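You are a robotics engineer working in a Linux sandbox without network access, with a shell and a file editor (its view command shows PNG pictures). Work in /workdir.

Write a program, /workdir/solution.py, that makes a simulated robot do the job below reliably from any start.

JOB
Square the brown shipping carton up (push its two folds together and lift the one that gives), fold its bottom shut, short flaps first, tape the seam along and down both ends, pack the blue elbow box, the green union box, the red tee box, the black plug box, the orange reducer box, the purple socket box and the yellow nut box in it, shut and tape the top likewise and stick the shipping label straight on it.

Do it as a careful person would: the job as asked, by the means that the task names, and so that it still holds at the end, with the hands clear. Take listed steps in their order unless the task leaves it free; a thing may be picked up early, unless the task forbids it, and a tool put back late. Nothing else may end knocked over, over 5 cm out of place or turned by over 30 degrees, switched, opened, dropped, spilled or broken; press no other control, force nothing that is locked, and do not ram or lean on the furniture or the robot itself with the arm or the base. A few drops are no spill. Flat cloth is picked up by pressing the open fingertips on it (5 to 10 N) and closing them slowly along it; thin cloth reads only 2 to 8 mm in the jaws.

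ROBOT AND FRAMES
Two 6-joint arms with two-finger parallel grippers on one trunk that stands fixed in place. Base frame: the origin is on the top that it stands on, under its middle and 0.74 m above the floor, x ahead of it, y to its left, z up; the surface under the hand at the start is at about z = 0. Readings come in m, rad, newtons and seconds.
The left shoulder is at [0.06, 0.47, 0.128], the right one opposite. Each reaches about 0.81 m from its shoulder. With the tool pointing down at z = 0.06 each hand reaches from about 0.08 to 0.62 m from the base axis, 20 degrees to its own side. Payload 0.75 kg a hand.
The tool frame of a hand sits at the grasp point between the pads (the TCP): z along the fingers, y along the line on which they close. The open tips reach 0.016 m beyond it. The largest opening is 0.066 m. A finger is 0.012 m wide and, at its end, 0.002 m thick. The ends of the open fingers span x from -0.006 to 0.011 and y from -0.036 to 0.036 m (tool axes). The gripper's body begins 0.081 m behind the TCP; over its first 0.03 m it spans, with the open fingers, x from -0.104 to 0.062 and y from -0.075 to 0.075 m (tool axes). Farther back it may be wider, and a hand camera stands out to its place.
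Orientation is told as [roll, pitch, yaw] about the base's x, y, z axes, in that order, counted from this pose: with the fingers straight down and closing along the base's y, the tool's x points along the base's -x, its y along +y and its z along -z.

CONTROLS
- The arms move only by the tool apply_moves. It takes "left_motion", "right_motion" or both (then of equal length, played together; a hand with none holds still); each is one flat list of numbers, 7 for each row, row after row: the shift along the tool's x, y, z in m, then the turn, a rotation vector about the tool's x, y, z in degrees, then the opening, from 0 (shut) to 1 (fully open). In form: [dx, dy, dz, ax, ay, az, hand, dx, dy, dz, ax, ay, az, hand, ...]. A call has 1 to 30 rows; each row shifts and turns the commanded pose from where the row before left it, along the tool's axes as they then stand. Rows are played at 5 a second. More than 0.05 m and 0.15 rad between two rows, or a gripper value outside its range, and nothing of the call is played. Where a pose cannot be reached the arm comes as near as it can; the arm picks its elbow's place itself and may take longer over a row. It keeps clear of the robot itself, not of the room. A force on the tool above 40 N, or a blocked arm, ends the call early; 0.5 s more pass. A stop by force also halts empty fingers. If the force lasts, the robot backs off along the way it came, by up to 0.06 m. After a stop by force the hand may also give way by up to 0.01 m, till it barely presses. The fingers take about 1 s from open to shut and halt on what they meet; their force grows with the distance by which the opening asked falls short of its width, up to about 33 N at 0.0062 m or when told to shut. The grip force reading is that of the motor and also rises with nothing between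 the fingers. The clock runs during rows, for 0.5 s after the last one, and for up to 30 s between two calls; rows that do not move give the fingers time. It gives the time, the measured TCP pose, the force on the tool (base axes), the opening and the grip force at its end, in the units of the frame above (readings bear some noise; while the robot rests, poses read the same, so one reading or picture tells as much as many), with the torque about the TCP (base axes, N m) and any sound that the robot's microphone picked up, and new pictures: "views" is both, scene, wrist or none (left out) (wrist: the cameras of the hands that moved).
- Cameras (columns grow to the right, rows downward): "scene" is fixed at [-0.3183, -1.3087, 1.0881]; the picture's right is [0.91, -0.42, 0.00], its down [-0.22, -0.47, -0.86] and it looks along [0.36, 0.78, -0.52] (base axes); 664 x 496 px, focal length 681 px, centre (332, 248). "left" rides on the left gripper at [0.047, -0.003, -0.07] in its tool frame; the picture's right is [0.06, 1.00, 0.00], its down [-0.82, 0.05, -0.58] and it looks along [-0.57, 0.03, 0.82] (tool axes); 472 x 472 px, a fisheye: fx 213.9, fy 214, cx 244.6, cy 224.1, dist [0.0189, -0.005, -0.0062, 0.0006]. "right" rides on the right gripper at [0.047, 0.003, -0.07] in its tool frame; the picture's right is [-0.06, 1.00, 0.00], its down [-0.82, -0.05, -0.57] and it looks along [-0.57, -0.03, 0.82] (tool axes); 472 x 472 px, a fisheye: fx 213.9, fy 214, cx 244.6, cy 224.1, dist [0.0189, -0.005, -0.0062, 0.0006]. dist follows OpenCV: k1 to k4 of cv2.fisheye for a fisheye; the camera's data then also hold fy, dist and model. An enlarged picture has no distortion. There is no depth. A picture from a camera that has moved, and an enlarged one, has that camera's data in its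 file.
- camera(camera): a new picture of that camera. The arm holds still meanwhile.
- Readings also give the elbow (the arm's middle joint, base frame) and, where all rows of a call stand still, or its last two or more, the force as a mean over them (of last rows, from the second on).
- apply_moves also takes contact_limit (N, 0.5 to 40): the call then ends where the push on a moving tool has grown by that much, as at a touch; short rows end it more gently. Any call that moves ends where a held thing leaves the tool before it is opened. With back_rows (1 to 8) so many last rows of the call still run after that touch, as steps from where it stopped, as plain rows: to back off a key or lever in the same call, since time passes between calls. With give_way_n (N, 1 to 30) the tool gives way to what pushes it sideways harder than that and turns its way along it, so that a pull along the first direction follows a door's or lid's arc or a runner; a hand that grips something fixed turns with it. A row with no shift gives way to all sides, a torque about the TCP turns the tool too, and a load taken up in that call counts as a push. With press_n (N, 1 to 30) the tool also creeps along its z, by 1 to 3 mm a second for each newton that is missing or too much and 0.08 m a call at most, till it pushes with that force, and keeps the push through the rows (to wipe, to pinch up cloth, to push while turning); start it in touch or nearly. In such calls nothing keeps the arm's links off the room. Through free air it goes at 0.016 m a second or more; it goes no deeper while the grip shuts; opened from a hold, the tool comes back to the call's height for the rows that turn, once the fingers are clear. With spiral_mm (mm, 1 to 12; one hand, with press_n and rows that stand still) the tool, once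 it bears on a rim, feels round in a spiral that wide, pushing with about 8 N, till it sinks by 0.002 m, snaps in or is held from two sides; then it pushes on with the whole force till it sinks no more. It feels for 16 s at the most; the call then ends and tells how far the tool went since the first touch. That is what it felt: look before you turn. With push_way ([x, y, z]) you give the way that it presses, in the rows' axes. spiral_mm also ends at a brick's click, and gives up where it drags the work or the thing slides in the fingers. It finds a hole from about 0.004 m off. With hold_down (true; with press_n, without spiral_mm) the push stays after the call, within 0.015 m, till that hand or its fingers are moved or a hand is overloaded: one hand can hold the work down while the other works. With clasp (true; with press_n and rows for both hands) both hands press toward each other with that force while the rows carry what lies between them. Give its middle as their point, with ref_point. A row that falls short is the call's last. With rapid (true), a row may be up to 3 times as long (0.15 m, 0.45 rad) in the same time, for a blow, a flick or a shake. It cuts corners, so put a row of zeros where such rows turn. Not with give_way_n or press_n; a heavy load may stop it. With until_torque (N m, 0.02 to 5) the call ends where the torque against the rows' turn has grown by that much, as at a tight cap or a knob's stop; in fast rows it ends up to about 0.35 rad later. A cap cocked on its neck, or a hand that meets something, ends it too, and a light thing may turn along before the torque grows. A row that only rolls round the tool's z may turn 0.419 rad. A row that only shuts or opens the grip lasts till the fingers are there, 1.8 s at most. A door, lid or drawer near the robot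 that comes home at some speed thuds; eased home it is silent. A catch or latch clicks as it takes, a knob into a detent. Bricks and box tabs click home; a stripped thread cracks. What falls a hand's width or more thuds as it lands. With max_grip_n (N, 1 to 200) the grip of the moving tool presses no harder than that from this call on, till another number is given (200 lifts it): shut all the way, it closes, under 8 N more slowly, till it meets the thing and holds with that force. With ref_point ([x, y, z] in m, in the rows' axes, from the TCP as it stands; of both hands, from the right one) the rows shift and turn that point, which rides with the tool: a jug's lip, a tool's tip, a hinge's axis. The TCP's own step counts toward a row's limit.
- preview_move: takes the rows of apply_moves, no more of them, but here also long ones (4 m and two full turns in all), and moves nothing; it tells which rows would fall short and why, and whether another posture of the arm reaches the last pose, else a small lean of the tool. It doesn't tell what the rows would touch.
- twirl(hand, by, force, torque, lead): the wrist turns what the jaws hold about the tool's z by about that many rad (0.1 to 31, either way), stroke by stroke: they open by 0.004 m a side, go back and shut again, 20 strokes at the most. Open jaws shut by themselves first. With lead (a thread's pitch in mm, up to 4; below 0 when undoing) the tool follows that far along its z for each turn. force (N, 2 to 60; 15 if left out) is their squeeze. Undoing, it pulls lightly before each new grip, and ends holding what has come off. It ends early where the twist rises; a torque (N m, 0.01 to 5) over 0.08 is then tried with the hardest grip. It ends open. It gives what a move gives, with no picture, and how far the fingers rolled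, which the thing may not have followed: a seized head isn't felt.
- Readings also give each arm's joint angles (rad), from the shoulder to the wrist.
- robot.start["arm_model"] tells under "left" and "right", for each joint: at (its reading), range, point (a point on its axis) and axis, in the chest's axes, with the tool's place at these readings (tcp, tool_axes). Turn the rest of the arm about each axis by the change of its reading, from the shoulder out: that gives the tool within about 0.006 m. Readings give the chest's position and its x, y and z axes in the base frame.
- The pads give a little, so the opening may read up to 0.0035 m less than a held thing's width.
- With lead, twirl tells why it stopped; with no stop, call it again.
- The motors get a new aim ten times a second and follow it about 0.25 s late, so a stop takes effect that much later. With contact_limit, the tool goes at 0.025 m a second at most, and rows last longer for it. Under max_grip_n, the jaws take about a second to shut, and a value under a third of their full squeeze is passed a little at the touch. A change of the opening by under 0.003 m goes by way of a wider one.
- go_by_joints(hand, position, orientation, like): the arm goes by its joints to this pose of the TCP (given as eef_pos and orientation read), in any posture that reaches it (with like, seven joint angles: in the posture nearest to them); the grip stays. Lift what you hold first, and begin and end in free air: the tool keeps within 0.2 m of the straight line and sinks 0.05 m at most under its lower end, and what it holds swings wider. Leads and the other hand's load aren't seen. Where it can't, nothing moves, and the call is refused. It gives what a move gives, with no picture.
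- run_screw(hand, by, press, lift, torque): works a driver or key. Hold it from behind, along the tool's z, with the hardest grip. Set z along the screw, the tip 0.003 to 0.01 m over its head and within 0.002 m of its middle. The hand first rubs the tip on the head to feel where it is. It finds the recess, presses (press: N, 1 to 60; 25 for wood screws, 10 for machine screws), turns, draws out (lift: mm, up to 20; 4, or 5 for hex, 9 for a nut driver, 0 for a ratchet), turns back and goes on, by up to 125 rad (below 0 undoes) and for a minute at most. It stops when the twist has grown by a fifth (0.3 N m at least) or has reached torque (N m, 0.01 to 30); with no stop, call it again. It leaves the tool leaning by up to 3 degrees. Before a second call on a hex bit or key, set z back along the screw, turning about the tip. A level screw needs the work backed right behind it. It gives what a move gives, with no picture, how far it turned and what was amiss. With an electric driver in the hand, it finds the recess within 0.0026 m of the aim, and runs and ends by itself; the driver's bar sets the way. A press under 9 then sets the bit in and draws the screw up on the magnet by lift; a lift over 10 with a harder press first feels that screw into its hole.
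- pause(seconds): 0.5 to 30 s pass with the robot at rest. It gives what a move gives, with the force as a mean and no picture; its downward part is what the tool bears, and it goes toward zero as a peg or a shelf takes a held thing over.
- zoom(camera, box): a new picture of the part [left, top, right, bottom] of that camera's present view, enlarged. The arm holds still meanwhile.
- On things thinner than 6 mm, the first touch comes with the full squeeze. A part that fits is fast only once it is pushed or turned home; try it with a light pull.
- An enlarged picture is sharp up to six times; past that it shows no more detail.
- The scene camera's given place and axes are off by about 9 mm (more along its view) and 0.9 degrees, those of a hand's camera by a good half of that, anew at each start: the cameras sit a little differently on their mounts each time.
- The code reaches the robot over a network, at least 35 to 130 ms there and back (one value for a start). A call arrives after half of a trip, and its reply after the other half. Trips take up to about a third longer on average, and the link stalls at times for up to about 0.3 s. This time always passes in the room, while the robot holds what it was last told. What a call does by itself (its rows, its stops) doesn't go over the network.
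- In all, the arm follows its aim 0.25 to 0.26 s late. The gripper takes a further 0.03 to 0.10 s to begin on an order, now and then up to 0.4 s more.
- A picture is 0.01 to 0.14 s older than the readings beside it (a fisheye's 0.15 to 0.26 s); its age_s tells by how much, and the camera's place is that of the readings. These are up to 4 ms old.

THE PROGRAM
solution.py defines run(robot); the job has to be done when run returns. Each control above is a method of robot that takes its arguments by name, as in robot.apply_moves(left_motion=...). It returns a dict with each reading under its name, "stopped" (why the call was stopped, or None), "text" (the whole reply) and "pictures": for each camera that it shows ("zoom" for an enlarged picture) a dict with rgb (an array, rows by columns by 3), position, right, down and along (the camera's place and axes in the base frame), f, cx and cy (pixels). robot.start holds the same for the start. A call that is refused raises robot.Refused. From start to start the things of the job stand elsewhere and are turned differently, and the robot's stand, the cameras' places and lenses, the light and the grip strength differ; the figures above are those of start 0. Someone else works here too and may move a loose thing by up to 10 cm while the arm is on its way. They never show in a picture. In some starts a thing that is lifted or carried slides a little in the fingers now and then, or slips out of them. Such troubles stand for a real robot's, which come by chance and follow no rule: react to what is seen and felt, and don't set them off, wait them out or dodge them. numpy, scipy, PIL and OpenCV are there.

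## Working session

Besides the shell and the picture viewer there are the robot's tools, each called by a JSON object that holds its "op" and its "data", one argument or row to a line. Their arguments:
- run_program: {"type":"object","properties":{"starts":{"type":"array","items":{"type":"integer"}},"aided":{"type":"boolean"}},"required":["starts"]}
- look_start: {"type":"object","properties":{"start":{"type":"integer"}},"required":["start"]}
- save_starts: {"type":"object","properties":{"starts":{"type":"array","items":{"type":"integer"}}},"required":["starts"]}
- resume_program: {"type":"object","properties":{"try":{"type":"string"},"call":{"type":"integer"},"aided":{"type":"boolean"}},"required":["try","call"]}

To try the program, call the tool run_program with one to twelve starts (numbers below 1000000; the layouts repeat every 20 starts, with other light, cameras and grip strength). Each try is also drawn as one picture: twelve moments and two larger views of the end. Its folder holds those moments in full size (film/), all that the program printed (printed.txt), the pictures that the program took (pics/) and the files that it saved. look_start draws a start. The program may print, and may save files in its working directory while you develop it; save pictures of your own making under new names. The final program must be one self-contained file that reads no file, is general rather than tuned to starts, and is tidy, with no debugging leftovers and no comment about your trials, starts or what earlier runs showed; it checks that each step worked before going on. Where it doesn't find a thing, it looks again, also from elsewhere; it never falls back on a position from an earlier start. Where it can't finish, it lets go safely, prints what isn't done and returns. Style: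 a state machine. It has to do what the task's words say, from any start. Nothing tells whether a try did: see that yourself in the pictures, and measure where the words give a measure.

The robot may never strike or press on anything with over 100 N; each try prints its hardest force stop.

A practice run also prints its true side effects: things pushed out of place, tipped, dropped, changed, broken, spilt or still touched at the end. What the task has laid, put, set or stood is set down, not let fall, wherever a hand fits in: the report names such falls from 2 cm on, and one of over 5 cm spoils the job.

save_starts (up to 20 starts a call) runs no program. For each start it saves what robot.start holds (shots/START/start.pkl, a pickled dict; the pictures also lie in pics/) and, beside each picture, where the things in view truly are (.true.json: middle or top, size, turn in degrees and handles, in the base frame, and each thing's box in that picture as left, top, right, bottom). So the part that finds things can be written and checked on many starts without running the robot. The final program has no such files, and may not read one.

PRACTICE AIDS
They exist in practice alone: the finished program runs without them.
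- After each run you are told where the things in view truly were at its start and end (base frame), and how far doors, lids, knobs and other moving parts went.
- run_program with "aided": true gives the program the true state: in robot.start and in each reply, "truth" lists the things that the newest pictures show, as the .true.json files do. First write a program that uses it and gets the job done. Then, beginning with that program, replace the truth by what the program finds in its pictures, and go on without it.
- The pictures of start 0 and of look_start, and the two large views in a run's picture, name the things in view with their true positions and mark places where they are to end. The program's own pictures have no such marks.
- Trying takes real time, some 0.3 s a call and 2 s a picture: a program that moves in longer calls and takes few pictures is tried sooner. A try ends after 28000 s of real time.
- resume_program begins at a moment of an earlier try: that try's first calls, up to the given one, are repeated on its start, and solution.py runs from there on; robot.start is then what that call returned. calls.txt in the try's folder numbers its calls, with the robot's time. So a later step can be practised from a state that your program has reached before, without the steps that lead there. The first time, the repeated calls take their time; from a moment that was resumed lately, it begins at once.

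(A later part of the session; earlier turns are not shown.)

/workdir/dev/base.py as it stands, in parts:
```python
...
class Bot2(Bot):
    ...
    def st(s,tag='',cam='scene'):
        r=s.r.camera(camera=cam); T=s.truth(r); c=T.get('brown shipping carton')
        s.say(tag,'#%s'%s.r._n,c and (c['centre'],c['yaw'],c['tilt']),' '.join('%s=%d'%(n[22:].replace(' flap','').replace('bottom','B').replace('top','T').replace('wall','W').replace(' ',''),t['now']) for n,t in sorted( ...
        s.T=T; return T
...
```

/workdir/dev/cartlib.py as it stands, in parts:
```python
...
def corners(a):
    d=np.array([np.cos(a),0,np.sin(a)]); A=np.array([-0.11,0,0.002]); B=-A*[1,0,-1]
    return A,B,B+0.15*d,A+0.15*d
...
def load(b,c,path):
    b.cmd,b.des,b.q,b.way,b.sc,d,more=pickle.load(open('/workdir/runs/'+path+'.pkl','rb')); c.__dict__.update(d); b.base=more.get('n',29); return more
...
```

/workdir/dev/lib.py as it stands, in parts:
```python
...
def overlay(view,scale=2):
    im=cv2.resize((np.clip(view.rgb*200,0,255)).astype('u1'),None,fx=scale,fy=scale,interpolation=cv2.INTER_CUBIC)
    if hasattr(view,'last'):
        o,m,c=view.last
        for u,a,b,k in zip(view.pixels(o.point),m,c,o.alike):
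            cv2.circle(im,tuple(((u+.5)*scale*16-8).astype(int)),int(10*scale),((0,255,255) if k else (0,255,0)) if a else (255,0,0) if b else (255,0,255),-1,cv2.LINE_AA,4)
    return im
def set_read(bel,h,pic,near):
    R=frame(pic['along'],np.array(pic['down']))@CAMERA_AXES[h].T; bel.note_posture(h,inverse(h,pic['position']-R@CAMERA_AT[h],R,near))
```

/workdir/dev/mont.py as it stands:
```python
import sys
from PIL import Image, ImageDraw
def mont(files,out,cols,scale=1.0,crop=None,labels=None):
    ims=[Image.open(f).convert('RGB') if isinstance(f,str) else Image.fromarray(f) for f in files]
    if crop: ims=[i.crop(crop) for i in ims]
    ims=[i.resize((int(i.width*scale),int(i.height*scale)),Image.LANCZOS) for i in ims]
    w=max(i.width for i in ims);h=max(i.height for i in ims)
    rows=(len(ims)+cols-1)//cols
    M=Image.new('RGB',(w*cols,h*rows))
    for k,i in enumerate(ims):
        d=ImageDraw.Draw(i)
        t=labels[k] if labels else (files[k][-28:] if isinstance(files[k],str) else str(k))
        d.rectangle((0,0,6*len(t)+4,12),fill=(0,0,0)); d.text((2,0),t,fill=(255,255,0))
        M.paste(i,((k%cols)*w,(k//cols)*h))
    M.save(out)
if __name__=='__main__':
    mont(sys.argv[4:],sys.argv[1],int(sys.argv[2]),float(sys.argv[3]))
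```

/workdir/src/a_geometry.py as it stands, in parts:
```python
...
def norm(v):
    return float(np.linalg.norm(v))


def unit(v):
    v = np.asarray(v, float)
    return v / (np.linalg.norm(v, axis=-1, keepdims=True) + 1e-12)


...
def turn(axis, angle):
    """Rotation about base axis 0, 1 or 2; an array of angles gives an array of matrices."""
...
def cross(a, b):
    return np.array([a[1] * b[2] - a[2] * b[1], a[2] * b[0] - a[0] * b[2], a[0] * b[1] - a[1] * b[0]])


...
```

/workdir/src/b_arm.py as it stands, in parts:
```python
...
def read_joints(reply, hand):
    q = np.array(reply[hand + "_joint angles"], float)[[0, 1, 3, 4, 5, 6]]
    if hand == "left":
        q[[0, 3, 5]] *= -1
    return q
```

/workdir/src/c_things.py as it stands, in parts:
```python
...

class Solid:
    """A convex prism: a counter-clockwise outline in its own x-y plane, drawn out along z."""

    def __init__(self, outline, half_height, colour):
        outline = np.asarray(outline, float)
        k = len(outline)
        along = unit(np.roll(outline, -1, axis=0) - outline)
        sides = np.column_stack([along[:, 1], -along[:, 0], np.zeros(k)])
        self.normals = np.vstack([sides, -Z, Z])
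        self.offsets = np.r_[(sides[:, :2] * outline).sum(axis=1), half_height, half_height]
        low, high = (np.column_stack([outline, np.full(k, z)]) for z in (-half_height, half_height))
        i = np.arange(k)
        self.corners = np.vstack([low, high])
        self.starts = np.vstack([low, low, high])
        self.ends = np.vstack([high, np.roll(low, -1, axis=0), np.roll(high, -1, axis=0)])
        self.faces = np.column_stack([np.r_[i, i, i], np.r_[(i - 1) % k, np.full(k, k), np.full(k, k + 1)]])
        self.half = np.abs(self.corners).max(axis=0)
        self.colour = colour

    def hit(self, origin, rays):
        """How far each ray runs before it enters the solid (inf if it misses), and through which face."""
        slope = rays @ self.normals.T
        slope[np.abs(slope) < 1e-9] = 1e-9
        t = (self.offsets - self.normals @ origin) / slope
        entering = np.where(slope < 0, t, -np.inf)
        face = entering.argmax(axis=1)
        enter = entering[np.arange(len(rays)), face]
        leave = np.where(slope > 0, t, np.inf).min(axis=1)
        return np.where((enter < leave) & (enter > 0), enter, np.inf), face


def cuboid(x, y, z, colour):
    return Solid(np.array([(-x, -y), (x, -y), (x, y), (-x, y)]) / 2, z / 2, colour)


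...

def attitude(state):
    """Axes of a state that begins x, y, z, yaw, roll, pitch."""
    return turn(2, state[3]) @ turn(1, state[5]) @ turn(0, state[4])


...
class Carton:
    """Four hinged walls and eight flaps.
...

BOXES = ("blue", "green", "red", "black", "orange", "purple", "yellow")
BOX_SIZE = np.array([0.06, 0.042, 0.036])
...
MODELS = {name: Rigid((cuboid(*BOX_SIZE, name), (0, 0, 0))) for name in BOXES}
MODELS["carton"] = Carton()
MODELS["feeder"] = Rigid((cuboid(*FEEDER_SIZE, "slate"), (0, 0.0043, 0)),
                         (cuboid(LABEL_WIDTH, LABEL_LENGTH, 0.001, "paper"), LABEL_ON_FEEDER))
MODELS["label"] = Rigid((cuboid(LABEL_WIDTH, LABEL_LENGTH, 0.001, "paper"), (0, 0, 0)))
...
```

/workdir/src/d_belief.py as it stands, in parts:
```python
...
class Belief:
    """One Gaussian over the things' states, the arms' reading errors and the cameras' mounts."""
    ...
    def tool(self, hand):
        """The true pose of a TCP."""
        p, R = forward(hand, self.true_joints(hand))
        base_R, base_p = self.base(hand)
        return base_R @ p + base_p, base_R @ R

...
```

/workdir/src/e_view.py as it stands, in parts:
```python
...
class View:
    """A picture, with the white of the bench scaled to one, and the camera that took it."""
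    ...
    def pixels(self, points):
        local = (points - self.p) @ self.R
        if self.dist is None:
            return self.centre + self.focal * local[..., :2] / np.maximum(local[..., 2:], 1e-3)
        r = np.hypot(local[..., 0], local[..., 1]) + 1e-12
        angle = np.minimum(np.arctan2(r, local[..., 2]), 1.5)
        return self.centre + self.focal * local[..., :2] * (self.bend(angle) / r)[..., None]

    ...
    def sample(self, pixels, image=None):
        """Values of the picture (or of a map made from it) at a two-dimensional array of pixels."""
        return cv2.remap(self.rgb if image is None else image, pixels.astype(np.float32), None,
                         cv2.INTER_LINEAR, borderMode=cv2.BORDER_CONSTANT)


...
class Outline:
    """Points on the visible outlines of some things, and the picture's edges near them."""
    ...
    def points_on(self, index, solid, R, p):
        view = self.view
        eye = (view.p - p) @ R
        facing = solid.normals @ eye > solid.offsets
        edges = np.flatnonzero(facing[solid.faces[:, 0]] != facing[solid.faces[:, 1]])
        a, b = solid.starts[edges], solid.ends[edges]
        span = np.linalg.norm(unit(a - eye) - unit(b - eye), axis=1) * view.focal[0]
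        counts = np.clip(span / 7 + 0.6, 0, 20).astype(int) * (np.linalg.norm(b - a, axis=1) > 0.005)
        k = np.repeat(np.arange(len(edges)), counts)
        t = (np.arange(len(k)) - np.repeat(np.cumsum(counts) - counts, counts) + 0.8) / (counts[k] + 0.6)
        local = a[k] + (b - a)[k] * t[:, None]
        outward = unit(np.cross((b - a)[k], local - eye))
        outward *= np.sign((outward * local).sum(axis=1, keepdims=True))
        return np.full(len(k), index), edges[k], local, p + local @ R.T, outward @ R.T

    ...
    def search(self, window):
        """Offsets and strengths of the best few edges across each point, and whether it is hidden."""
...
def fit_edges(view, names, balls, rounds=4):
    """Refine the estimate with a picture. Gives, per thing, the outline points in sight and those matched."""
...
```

View /workdir/tmp/m1.png

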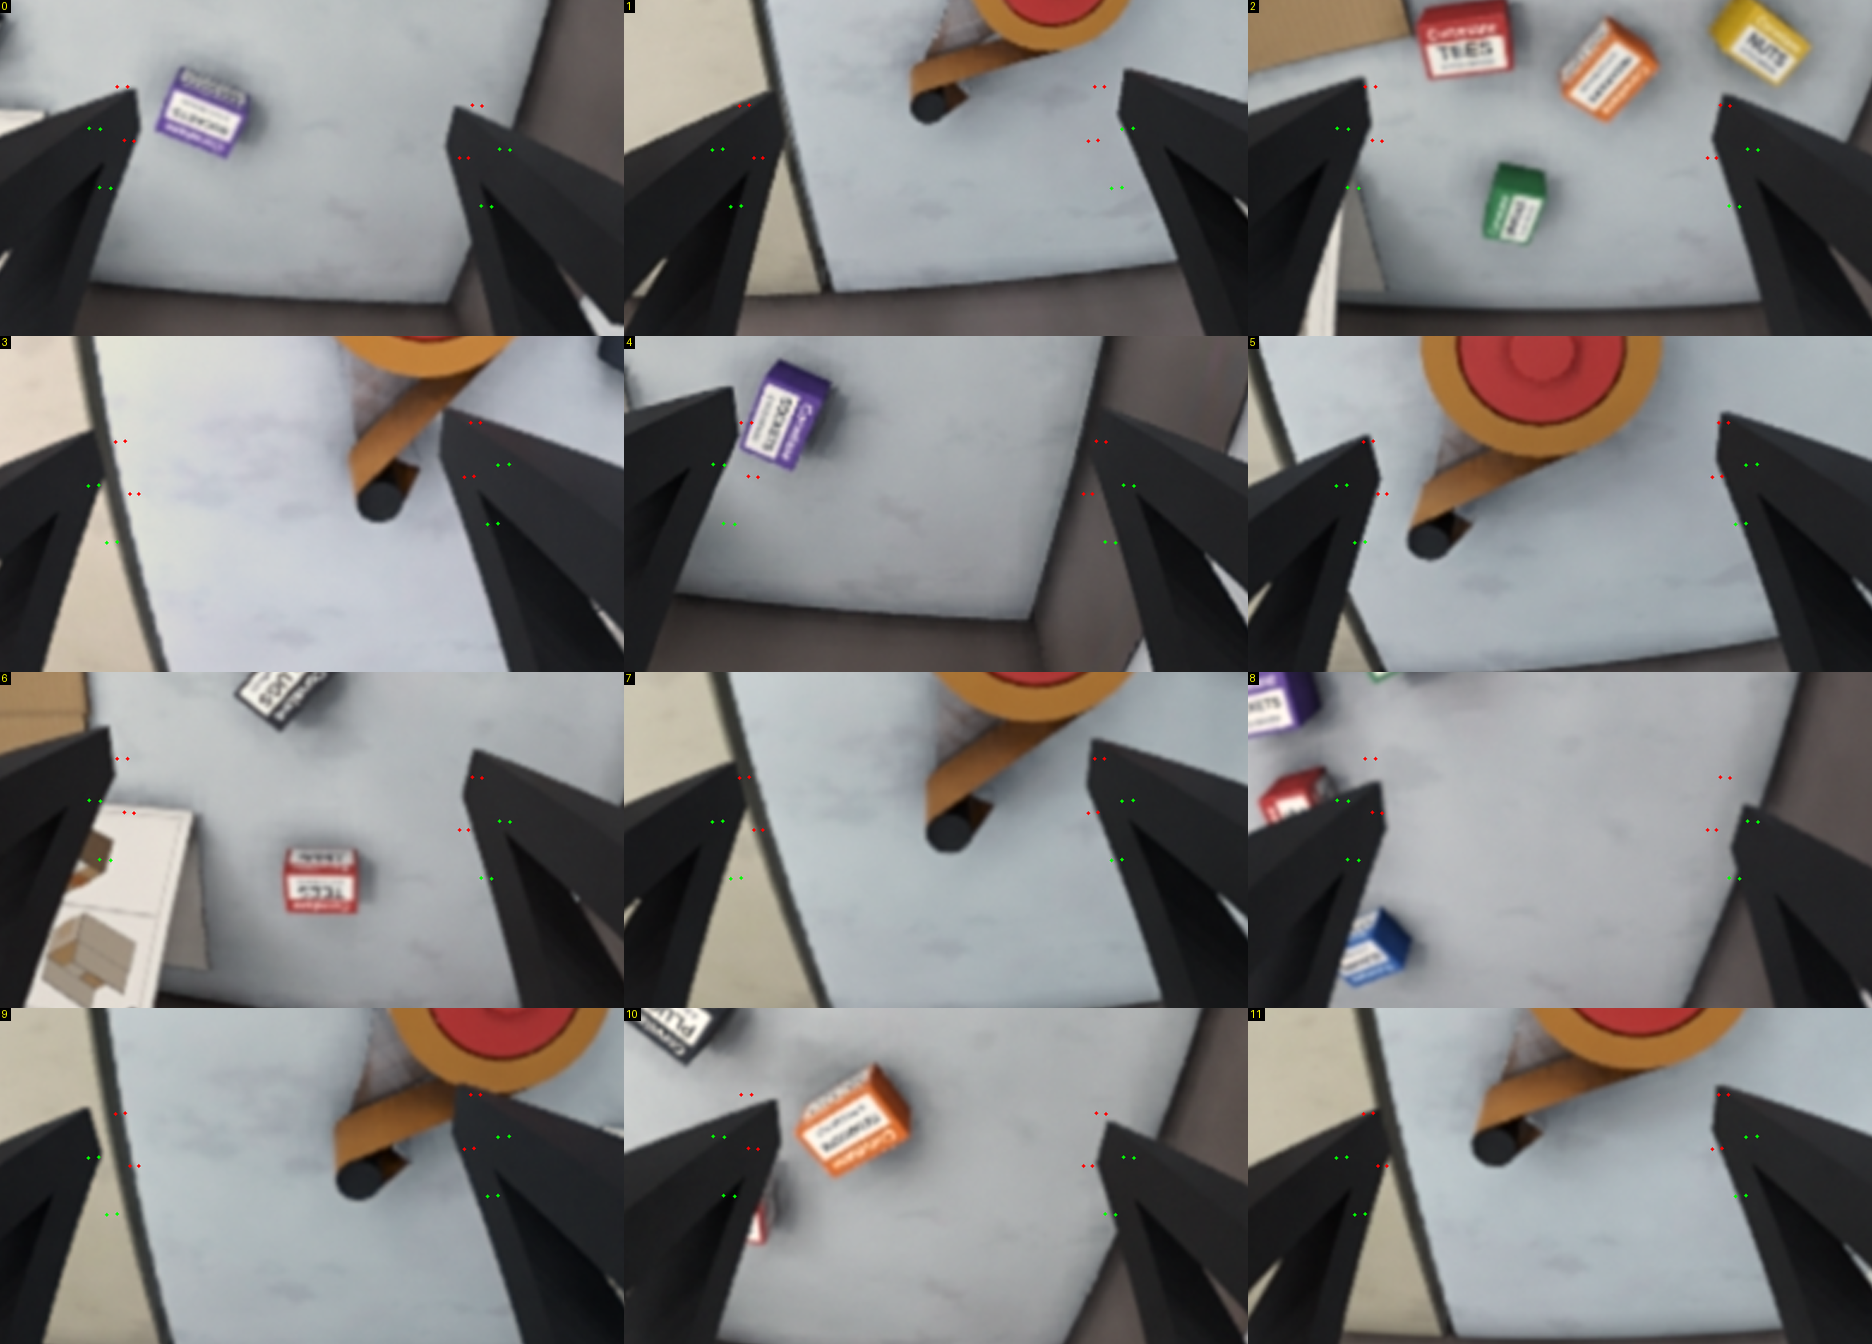

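```bash
cd /workdir && python3 - <<'E'
s=open('src/c_things.py').read()
a=s.index('class Solid'); b=s.index('    def hit(')
s=s[:a]+'''class Solid:
    """A convex body between a lower and an upper outline, both counter-clockwise about its z."""

    def __init__(self, low, high, colour):
        low, high = np.array(low, float), np.array(high, float)
        k = len(low)
        i = np.arange(k)
        following = (i + 1) % k
        self.normals = np.vstack([unit(np.cross(low[following] - low, high - low)), -Z, Z])
        self.offsets = (self.normals * np.vstack([low, low[0], high[0]])).sum(axis=1)
        self.corners = np.vstack([low, high])
        self.starts = np.vstack([low, low, high])
        self.ends = np.vstack([high, low[following], high[following]])
        self.faces = np.column_stack([np.r_[i, i, i], np.r_[(i - 1) % k, np.full(k, k), np.full(k, k + 1)]])
        self.half = np.abs(self.corners).max(axis=0)
        self.colour = colour

'''+s[b:]
a=s.index('def cuboid'); b=s.index('def attitude')
s=s[:a]+'''def rectangle(x, y0, y1, z):
    return [(-x / 2, y0, z), (x / 2, y0, z), (x / 2, y1, z), (-x / 2, y1, z)]


def cuboid(x, y, z, colour):
    return Solid(rectangle(x, -y / 2, y / 2, -z / 2), rectangle(x, -y / 2, y / 2, z / 2), colour)


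def cylinder(radius, length, colour, sides=20):
    ring = radius * turn(2, np.arange(sides) * 2 * np.pi / sides)[:, :, 0]
    return Solid(ring - length / 2 * Z, ring + length / 2 * Z, colour)


'''+s[b:]
s=s.replace('''BOXES = (''','''class Fingers:
    """The front parts of a hand's two fingers, in its tool frame; the state is the opening."""

    def __init__(s, p=(0.010,0.002,0.022,0.03)):
        s.solids = [Solid(rectangle(p[2], -0.001, p[3]-0.001, -0.02), rectangle(p[0], -0.001, p[1]-0.001, 0.02), "black")] * 2

    @staticmethod
    def place(state):
        y = state[0] / 2 + 0.001
        return np.array([np.eye(3), HALF_ROLL]), np.array([[0, y, TIP - 0.02], [0, -y, TIP - 0.02]])


BOXES = (''')
s=s.replace('''MODELS["carton"] = Carton()
''','''MODELS["carton"] = Carton()
MODELS["left fingers"] = MODELS["right fingers"] = Fingers()
''')
open('src/c_things.py','w').write(s)
s=open('src/e_view.py').read()
s=s.replace("outward *= np.sign((outward * local).sum(axis=1, keepdims=True))","outward *= np.sign((outward * (local - solid.corners.mean(axis=0))).sum(axis=1, keepdims=True))")
open('src/e_view.py','w').write(s)
E
cat > tmp/t.py <<'E'
exec(open('/workdir/dev/lib.py').read())
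from scipy.optimize import least_squares
S=[pickle.load(open(f'/workdir/shots/{st}/start.pkl','rb')) for st in range(20)]
par=np.array([0.010,0.002,0.022,0.03])
def lines(par,w):
    L=[]
    for F,sg in ((np.eye(3),1),(HALF_ROLL,-1)):
        f=lambda x,y,z:np.array([x,sg*(w/2+y),z])
        L+=[(f(-par[0]/2,0,.016),f(par[0]/2,0,.016)),(f(-par[0]/2,par[1],.016),f(-par[2]/2,par[3],-.024)),(f(par[0]/2,0,.016),f(par[2]/2,0,-.024))]
    return L
for it in range(4):
    MODELS['left fingers']=MODELS['right fingers']=Fingers(par); obs=[]; ims=[]
    for s in S:
        for h in HANDS:
            bel=Belief(); n=h+' fingers'; bel.set(n,[s[h+'_width']],[0.0002]); bel.holder[n]=h; c=s['pictures'][h]; set_read(bel,h,c,read_joints(s,h)); v=View(c,h,bel)
            r=fit_edges(v,[n],[],4); o=Outline(v,[n],[]); off,st,_=o.search(12); k=(st*np.exp(-.5*(off/8)**2)).argmax(1); i=np.arange(len(k)); ok=(st[i,k]>0.5)&(o.local[:,2]>-0.0199)
            p,R=bel.tool(h); rays=v.rays(o.pixel+o.normal*off[i,k][:,None])@v.R; P=(o.point-p)@R
            L=lines(par,bel[n][0]); idx=np.argmin([np.linalg.norm(np.cross(P-a,unit(b-a)),axis=1) for a,b in L],axis=0)
            obs.append((h,s[h+'_width'],rays[ok],idx[ok],bel[h][MOUNT].copy())); ims.append(overlay(v,3)[3*150:3*330,3*80:3*420])
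    def f(z):
        out=[]; pp=np.r_[z[0],0.002,z[1:3]]
        for j,(h,w,rays,idx,m0) in enumerate(obs):
            m=z[3+6*j:9+6*j]; C=CAMERA_AT[h]+m[3:]; r=rays@(rot(m[:3])@CAMERA_AXES[h]).T; N=np.array([unit(np.cross(a-C,b-C)) for a,b in lines(pp,w)])
            out+=[(r*N[idx]).sum(1)*214/0.7,m/ARM_SPREAD[MOUNT]]
        return np.concatenate(out)
    r=least_squares(f,np.r_[par[[0,2,3]],np.concatenate([o[4] for o in obs])],loss='soft_l1',x_scale=0.003,max_nfev=8); par=np.r_[r.x[0],0.002,r.x[1:3]]; M=r.x[3:].reshape(-1,6)*1000
    print(par*1000,np.median(abs(r.fun)),M.mean(0),M.std(0))
mont(ims[:9],'/workdir/tmp/m1.png',3,0.55)
E
python3 tmp/t.py
```

```text
[ 55.638   2.    -39.09   88.553] 7.84732942616709 [  0.685  -3.303  -0.08  -10.894   0.079   0.915] [3.833 0.774 3.658 5.097 3.039 4.467]/workdir/src/e_view.py:78: RuntimeWarning: overflow encountered in multiply
  return angle * (1 + a * (k[0] + a * (k[1] + a * (k[2] + a * k[3]))))
/workdir/src/e_view.py:77: RuntimeWarning: overflow encountered in multiply
  k, a = self.dist, angle * angle
/workdir/src/e_view.py:95: RuntimeWarning: invalid value encountered in subtract
  angle = angle + r - self.bend(angle)
/workdir/src/e_view.py:96: RuntimeWarning: invalid value encountered in sin
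  return np.concatenate([xy / r * np.sin(angle), np.cos(angle)], axis=-1) @ self.R.T
/workdir/src/e_view.py:96: RuntimeWarning: invalid value encountered in cos
  return np.concatenate([xy / r * np.sin(angle), np.cos(angle)], axis=-1) @ self.R.T
Traceback (most recent call last):
  File "/workdir/tmp/t.py", line 16, in <module>
    r=fit_edges(v,[n],[],4); o=Outline(v,[n],[]); off,st,_=o.search(12); k=(st*np.exp(-.5*(off/8)**2)).argmax(1); i=np.arange(len(k)); ok=(st[i,k]>0.5)&(o.local[:,2]>-0.0199)
                                                           ~~~~~~~~^^^^
  File "/workdir/src/e_view.py", line 210, in search
    rgb = self.view.sample(self.pixel[:, None] + self.normal[:, None] * offsets[:, None])
  File "/workdir/src/e_view.py", line 106, in sample
    return cv2.remap(self.rgb if image is None else image, pixels.astype(np.float32), None,
           ~~~~~~~~~^^^^^^^^^^^^^^^^^^^^^^^^^^^^^^^^^^^^^^^^^^^^^^^^^^^^^^^^^^^^^^^^^^^^^^^
cv2.error: OpenCV(4.12.0) /io/opencv/modules/imgproc/src/imgwarp.cpp:1703: error: (-215:Assertion failed) !_map1.empty() in function 'remap'
```

View /workdir/tmp/m1.png

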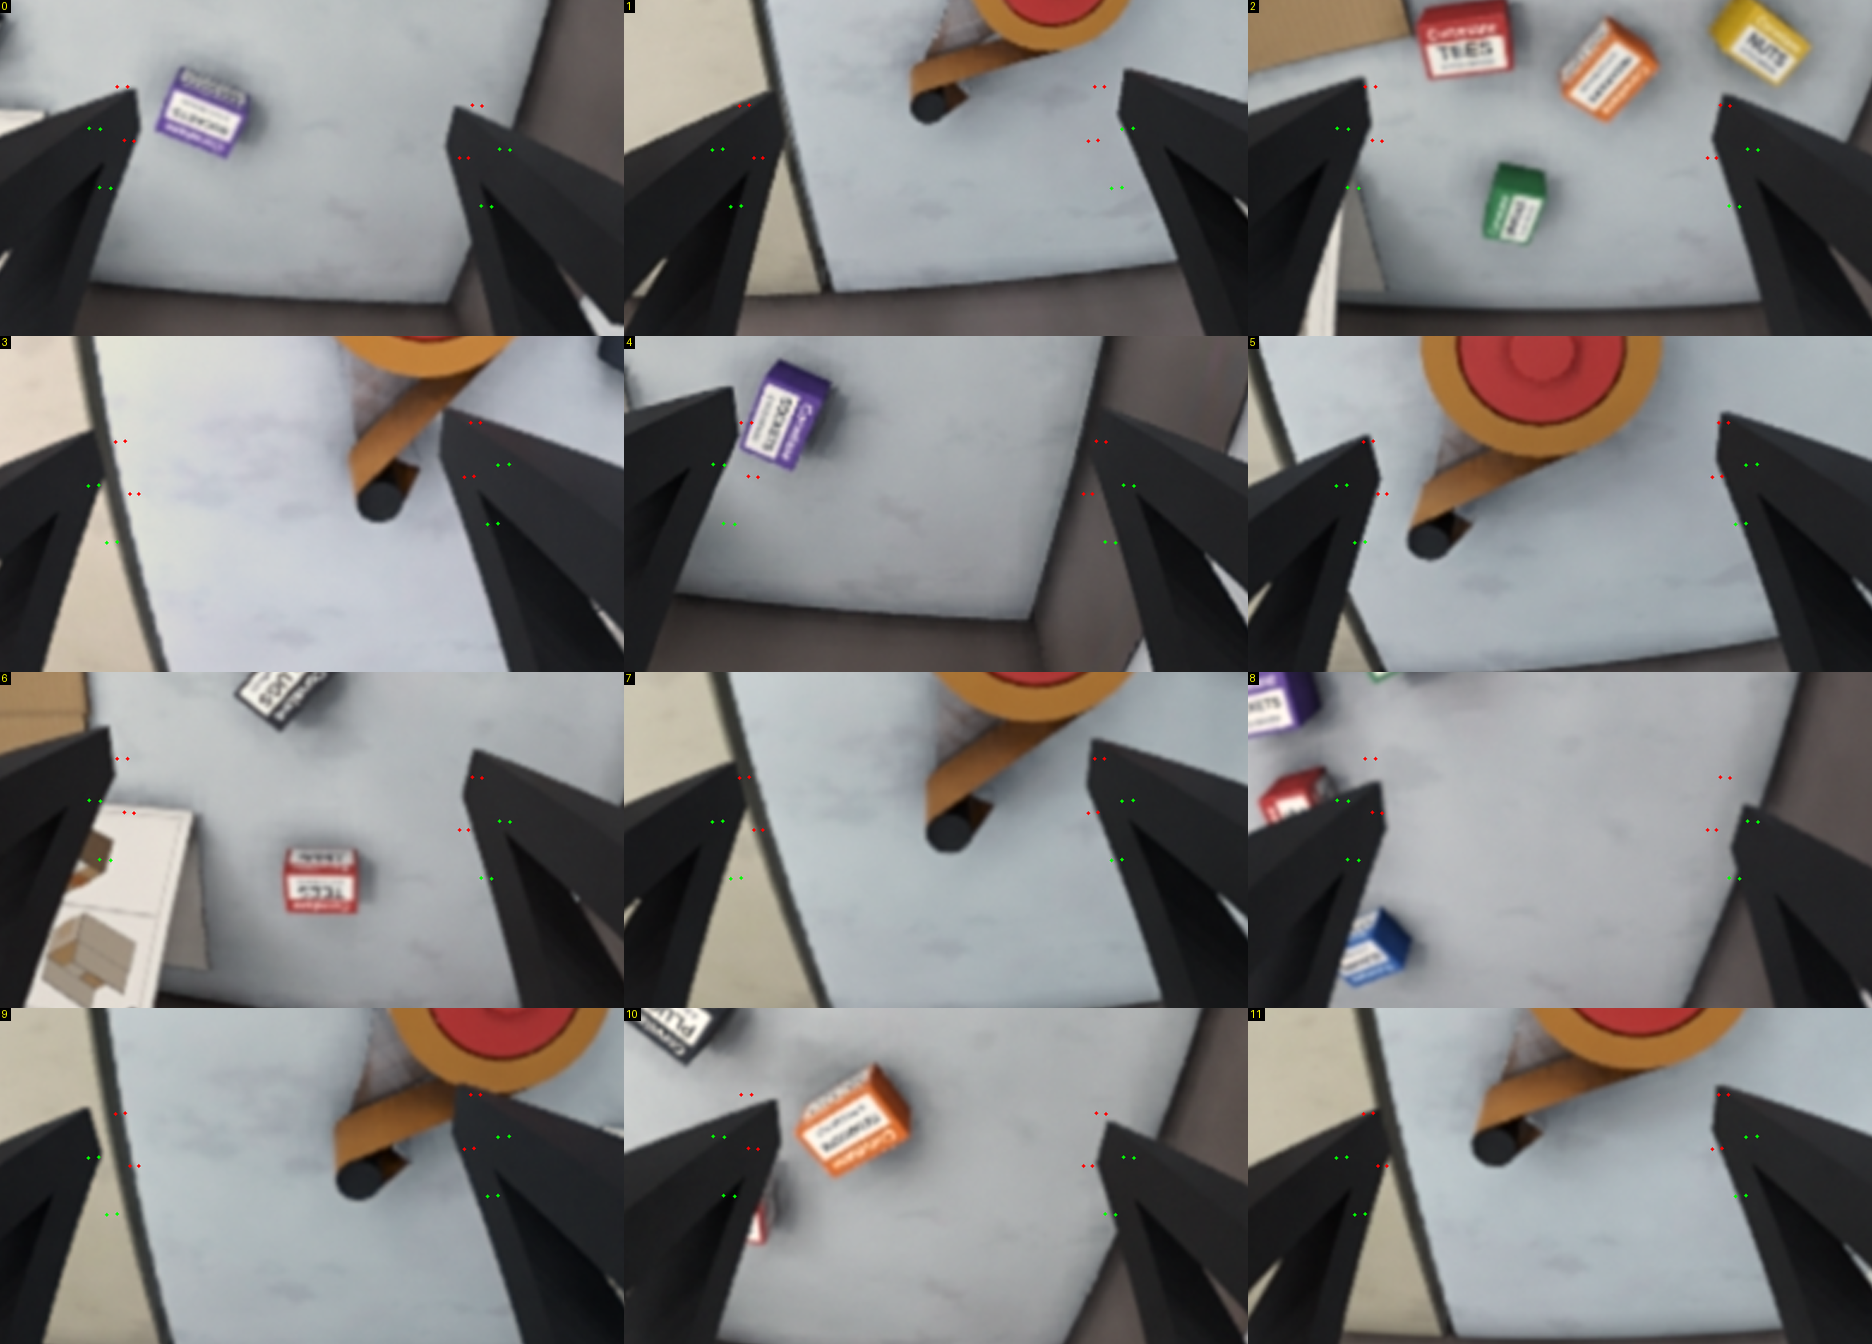

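```bash
cd /workdir && cat > tmp/t.py <<'E'
exec(open('/workdir/dev/lib.py').read())
s=pickle.load(open('/workdir/shots/9/start.pkl','rb')); h='right'; bel=Belief(); c=s['pictures'][h]; set_read(bel,h,c,read_joints(s,h)); v=View(c,h,bel); p,R=bel.tool(h)
m=(v.rgb.max(2)<0.45).astype('u1'); C=max(cv2.findContours(m,cv2.RETR_LIST,cv2.CHAIN_APPROX_NONE)[0],key=lambda c:(np.abs(c[:,0]-[176,200]).sum(1)<15).sum()); P=cv2.approxPolyDP(C,1.2,True)[:,0]
P=P[(P[:,0]<200)&(P[:,1]>180)&(P[:,1]<400)&(P[:,0]>10)]
r=v.rays(P)@R; o=CAMERA_AT[h]
for u,d in zip(P,r): print(u,'on y=-.033:',((o+d*(-0.033-o[1])/d[1])*1000).round(1),'on x=-.007',((o+d*(-0.007-o[0])/d[0])*1000).round(1))
cv2.imwrite('tmp/m1.png',overlay(v,2)[300:,:500,::-1])
E
python3 tmp/t.py
```

```text
[195 254] on y=-.033: [-41.5 -33.   26.3] on x=-.007 [ -7.  -19.  -11.1]
```

View /workdir/tmp/m1.png

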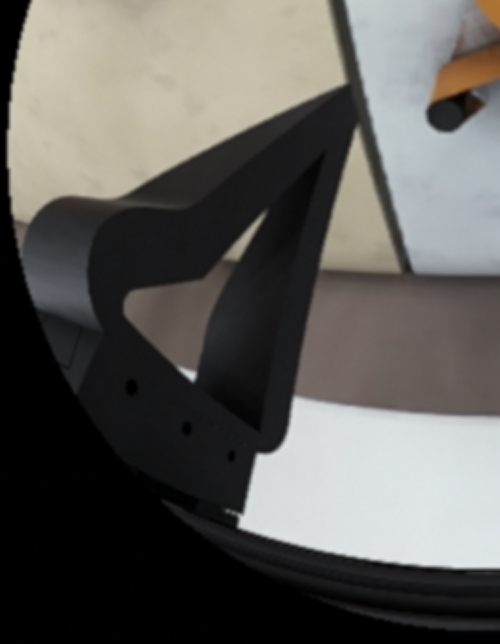

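```bash
cd /workdir && python3 - <<'E'
s=open('src/c_things.py').read()
s=s.replace('''"black")] * 2

    @staticmethod
    def place(state):''','''"black")] * 2
        s.solids[0].drawn[4:8] = False

    @staticmethod
    def place(state):''').replace('''        self.half = np.abs(self.corners)''','''        self.drawn = np.ones(3 * k, bool)
        self.half = np.abs(self.corners)''')
open('src/c_things.py','w').write(s)
s=open('src/e_view.py').read()
s=s.replace("np.flatnonzero(facing[solid.faces[:, 0]] != facing[solid.faces[:, 1]])","np.flatnonzero(solid.drawn & (facing[solid.faces[:, 0]] != facing[solid.faces[:, 1]]))")
open('src/e_view.py','w').write(s)
E
cat > tmp/t.py <<'E'
exec(open('/workdir/dev/lib.py').read())
from scipy.optimize import least_squares
S=[pickle.load(open(f'/workdir/shots/{st}/start.pkl','rb')) for st in range(20)]
par=np.array([0.010,0.002,0.022,0.015])
def lines(par,w):
    L=[]
    for F,sg in ((np.eye(3),1),(HALF_ROLL,-1)):
        f=lambda x,y,z:np.array([x,sg*(w/2+y),z])
        L+=[(f(-par[0]/2,0,.016),f(par[0]/2,0,.016)),(f(par[0]/2,par[1],.016),f(par[2]/2,par[3],-.024)),(f(-par[0]/2,0,.016),f(-par[2]/2,0,-.024))]
    return L
for it in range(4):
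    MODELS['left fingers']=MODELS['right fingers']=Fingers(par); obs=[]; ims=[]
    for s in S:
        for h in HANDS:
            bel=Belief(); n=h+' fingers'; bel.set(n,[s[h+'_width']],[0.0002]); bel.holder[n]=h; c=s['pictures'][h]; set_read(bel,h,c,read_joints(s,h)); v=View(c,h,bel)
            r=fit_edges(v,[n],[],4); o=Outline(v,[n],[]); off,st,_=o.search(12); k=(st*np.exp(-.5*(off/8)**2)).argmax(1); i=np.arange(len(k)); ok=(st[i,k]>0.5)
            p,R=bel.tool(h); rays=v.rays(o.pixel+o.normal*off[i,k][:,None])@v.R; P=(o.point-p)@R
            L=lines(par,bel[n][0]); idx=np.argmin([np.linalg.norm(np.cross(P-a,unit(b-a)),axis=1) for a,b in L],axis=0)
            obs.append((h,s[h+'_width'],rays[ok],idx[ok],bel[h][MOUNT].copy())); ims.append(overlay(v,3)[3*150:3*330,3*80:3*420])
    def f(z):
        out=[]; pp=np.r_[z[0],z[3],z[1:3]]
        for j,(h,w,rays,idx,m0) in enumerate(obs):
            m=z[4+6*j:10+6*j]; C=CAMERA_AT[h]+m[3:]; r=rays@(rot(m[:3])@CAMERA_AXES[h]).T; N=np.array([unit(cross(a-C,b-C)) for a,b in lines(pp,w)])
            out+=[(r*N[idx]).sum(1)*214/0.7,m/ARM_SPREAD[MOUNT]]
        return np.concatenate(out+[[(z[3]-0.002)/0.0002]])
    r=least_squares(f,np.r_[par[[0,2,3,1]],np.concatenate([o[4] for o in obs])],loss='soft_l1',x_scale=0.003,max_nfev=8); par=r.x[[0,3,1,2]]; M=r.x[4:].reshape(-1,6)*1000
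    print(par*1000,np.median(abs(r.fun)),M.mean(0),M.std(0))
mont(ims[:6],'/workdir/tmp/m1.png',3,0.55)
E
python3 tmp/t.py
```

```text
[ 9.889 -0.657 24.715 17.963] 0.46033124313129825 [ 0.792  2.165 -0.849 -4.344 -0.147 -0.167] [3.782 1.795 3.478 4.17  2.882 4.705]
[10.132 -0.638 24.653 19.079] 0.29430421263855316 [ 0.417  1.953  1.459 -4.33   0.114  0.706] [9.801 3.989 6.553 4.378 2.521 4.751]
[ 9.944 -0.119 24.4   20.038] 0.32079259720869147 [ 0.101 -0.164  0.605 -4.108  0.013  0.818] [4.382 1.08  4.007 4.303 2.883 4.763]
[ 9.899  0.088 24.363 20.167] 0.31752824969792537 [ 0.078 -0.295  0.646 -4.074  0.016  0.83 ] [4.403 1.232 4.133 4.309 2.873 4.765]/workdir/src/e_view.py:78: RuntimeWarning: overflow encountered in multiply
  return angle * (1 + a * (k[0] + a * (k[1] + a * (k[2] + a * k[3]))))
/workdir/src/e_view.py:95: RuntimeWarning: invalid value encountered in subtract
  angle = angle + r - self.bend(angle)
/workdir/src/e_view.py:77: RuntimeWarning: overflow encountered in multiply
  k, a = self.dist, angle * angle
/workdir/src/e_view.py:96: RuntimeWarning: invalid value encountered in sin
  return np.concatenate([xy / r * np.sin(angle), np.cos(angle)], axis=-1) @ self.R.T
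/workdir/src/e_view.py:96: RuntimeWarning: invalid value encountered in cos
  return np.concatenate([xy / r * np.sin(angle), np.cos(angle)], axis=-1) @ self.R.T
```

```bash
cd /workdir && python3 - <<'E'
s=open('src/c_things.py').read()
s=s.replace('''def rectangle(x, y0, y1, z):
    return [(-x / 2, y0, z), (x / 2, y0, z), (x / 2, y1, z), (-x / 2, y1, z)]''','''def rectangle(x0, x1, y0, y1, z):
    return [(x0, y0, z), (x1, y0, z), (x1, y1, z), (x0, y1, z)]''').replace("return Solid(rectangle(x, -y / 2, y / 2, -z / 2), rectangle(x, -y / 2, y / 2, z / 2), colour)","return Solid(*(rectangle(-x / 2, x / 2, -y / 2, y / 2, level) for level in (-z / 2, z / 2)), colour)")
s=s.replace('''p=(0.010,0.002,0.022,0.03)''','p=(-0.001,0.009,-0.008,0.016,0.02)').replace('''Solid(rectangle(p[2], -0.001, p[3]-0.001, -0.02), rectangle(p[0], -0.001, p[1]-0.001, 0.02), "black")] * 2
        s.solids[0].drawn[4:8] = False''','''Solid(rectangle(p[2], p[3], -0.001, p[4]-0.001, -0.02), rectangle(p[0], p[1], -0.001, 0.001, 0.02), "black"),Solid(rectangle(p[2], p[3], -p[4]+0.001, 0.001, -0.02), rectangle(p[0], p[1], -0.001, 0.001, 0.02), "black")]
        s.solids[0].drawn[4:8] = s.solids[1].drawn[4:8] =False''').replace("np.array([np.eye(3), HALF_ROLL]), np.array([[0, y","np.array([np.eye(3)] * 2), np.array([[0, y")
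open('src/c_things.py','w').write(s)
s=open('tmp/t.py').read()
s=s.replace("par=np.array([0.010,0.002,0.022,0.015])","par=np.array([-0.001,0.009,-0.008,0.016,0.02])")
s=s.replace("L+=[(f(-par[0]/2,0,.016),f(par[0]/2,0,.016)),(f(par[0]/2,par[1],.016),f(par[2]/2,par[3],-.024)),(f(-par[0]/2,0,.016),f(-par[2]/2,0,-.024))]","L+=[(f(par[0],0,.016),f(par[1],0,.016)),(f(par[1],0.002,.016),f(par[3],par[4],-.024)),(f(par[0],0,.016),f(par[2],0,-.024))]")
s=s.replace("pp=np.r_[z[0],z[3],z[1:3]]","pp=np.r_[z[:3],z[1]+z[0]-z[2],z[3]]").replace("+[[(z[3]-0.002)/0.0002]]","").replace("par[[0,2,3,1]]","par[[0,1,2,4]]").replace("par=r.x[[0,3,1,2]]","z=r.x; par=np.r_[z[:3],z[1]+z[0]-z[2],z[3]]").replace("mont(ims[:6]","print(M[:14,3:].round(1).T); mont(ims[:9]")
open('tmp/t.py','w').write(s)
E
python3 tmp/t.py 2>&1 | grep -v -i -E "warn|  return|  angle|  k, a"
```

```text
[-0.607  8.722 -7.95  16.065 21.356] 0.310394273891595 [ 0.178  1.741  0.559  0.123 -0.01   0.657] [4.946 1.622 5.076 4.309 2.808 4.597]
[-0.607  8.757 -7.865 16.014 21.851] 0.3234072103089617 [ 0.28   0.829  0.383  0.25  -0.036  0.623] [4.332 1.24  4.517 4.29  2.867 4.57 ]
[-0.548  8.804 -7.836 16.091 21.747] 0.31849964273328774 [ 0.25   0.72   0.433  0.31  -0.029  0.632] [4.283 1.152 4.473 4.306 2.875 4.589]
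[-0.487  8.854 -7.756 16.123 21.806] 0.3185340422606837 [ 0.213  0.741  0.486  0.342 -0.006  0.683] [4.294 1.207 4.371 4.319 2.87  4.658]
[[ 7.1  0.1  0.1 -7.  -0.1 -0.2 -4.4  4.7 -3.9  0.8 -4.  -1.5  4.7 -1.6]
 [ 1.  -5.6  0.7 -0.7  0.9  5.2 -2.1  0.7  3.1 -0.2  2.3  1.3 -2.2  3.8]
 [-7.1 -0.9  1.8  4.2  2.5  0.5  5.5 -7.3 -1.6  1.3  2.3  1.3  7.5  5.7]]
```

View /workdir/tmp/m1.png

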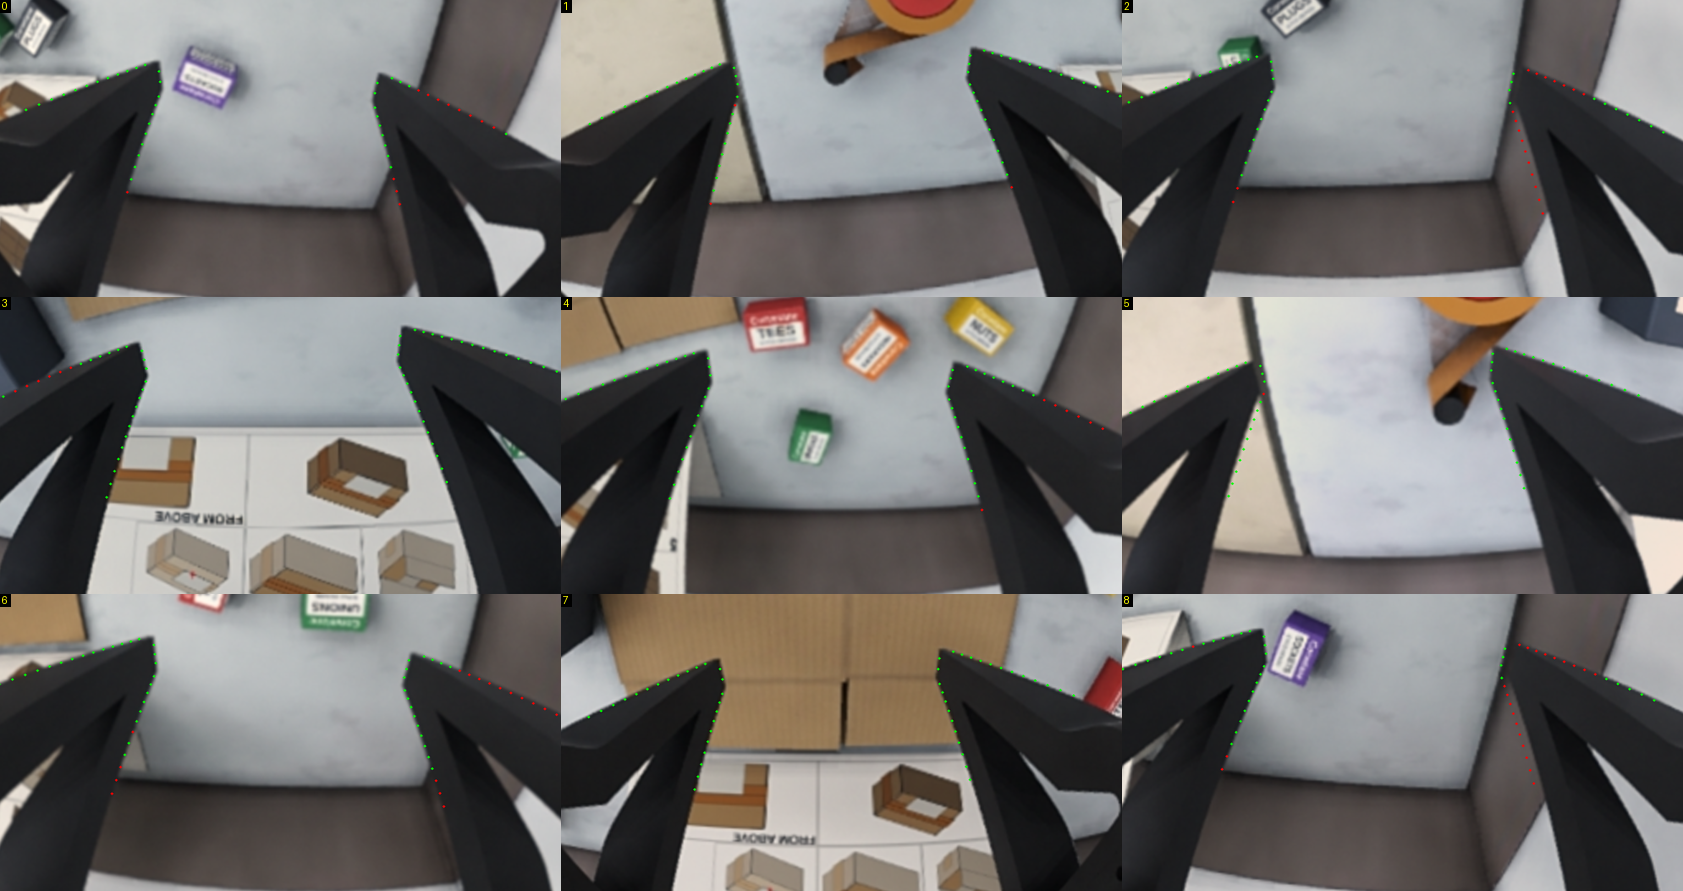

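```bash
cd /workdir && python3 - <<'E'
s=open('src/c_things.py').read()
a=s.index('class Fingers'); b=s.index('BOXES = (')
s=s[:a]+'''class Fingers:
    """A hand's two fingers in its tool frame; the state is the opening."""

    def __init__(self):
        self.solids = []
        for side in (1, -1):
            root, middle, end = ((x0, x1, *sorted((-0.001 * side, y * side))) for x0, x1, y in
                                 ((-0.022, 0.03, 0.055), (-0.008, 0.016, 0.021), (-0.0005, 0.009, 0.001)))
            front = Solid(rectangle(*middle, -0.02), rectangle(*end, 0.02), "black")
            rear = Solid(rectangle(*root, -0.025), rectangle(*middle, 0.025), "black")
            front.drawn[4:8] = rear.drawn[:] = False
            self.solids += [front, rear]

    @staticmethod
    def place(state):
        y = state[0] / 2 + 0.001
        return np.array([np.eye(3)] * 4), np.array([(0, s * y, TIP - back) for s in (1, -1) for back in (0.02, 0.065)])


'''+s[b:]
open('src/c_things.py','w').write(s)
E
cat > tmp/t.py <<'E'
exec(open('/workdir/dev/lib.py').read())
from scipy.optimize import minimize
res=pickle.load(open('tmp/pnp.pkl','rb')); ims=[]
for st in (12,7,14):
    f=f'runs/005_start{st}/cal.pkl'; log,pics,tr=pickle.load(open(f,'rb')); V=[]
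    for (h,r,c),o in zip(pics,res[f]):
        v=View(c,h,Belief()); v.p,v.R=o['p'],o['R']; u=v.pixels(np.array([.56,0.03,.1]))
        if np.linalg.norm(u-v.centre)<190: V.append(v)
    def rect(v,z,st=0.004,a=0.15,b0=0.02,b1=0.22):
        R=turn(2,z[1])@turn(1,z[2]); g=np.stack(np.meshgrid(np.arange(a,-a,-st),np.arange(b1,b0,-st)),-1); P=np.array([z[0],0.03,0])+g[...,:1]*R[:,1]+g[...,1:]*R[:,2]; return v.sample(v.pixels(P))
    def cost(z,s):
        I=np.array([cv2.GaussianBlur(rect(v,z),(0,0),s) for v in V]); c=I[...,0]-I[...,2]; w=(I.max(-1)>0.35)*1.; m=(c*w).sum(0)/(w.sum(0)+1e-6); return ((c-m)**2*w).sum()/((c-(c*w).sum()/w.sum())**2*w).sum()
    z=min((np.array([x,0,l]) for x in np.arange(.42,.58,.02) for l in (.2,.35,.5,.65)),key=lambda z:cost(z,3))
    for s in (3,1): z=minimize(cost,z,args=(s,),method='Nelder-Mead',options=dict(initial_simplex=z+np.vstack([np.zeros(3),np.diag([.01,.05,.05])]),maxfev=150)).x
    print(st,len(V),z[0],z[1:]/DEG,cost(z,1))
    I=np.array([rect(v,z,0.001,0.3,-0.05,0.4) for v in V]); I=np.where(I.max(-1,keepdims=True)>0.3,I,np.nan); im=np.nan_to_num(np.nanmedian(I,0)); im=(np.clip(im*200,0,255)).astype('u1')
    for k in range(0,600,50): im[:6,k]=im[-6:,k]=(255,0,0)
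    for k in range(0,450,50): im[k,:6]=(255,0,0)
    ims.append(im)
mont(ims,'/workdir/tmp/m1.png',3,1)
E
python3 tmp/t.py 2>&1 | grep -v -i -E "warn|  I="
```

```text
12 24 0.4977553250306189 [ 3.076 30.61 ] 0.12501327218148106
7 18 0.5116188720946886 [-8.817 30.448] 0.0601447448615674
14 23 0.502893582764944 [-0.489 30.11 ] 0.15052538800231996
```

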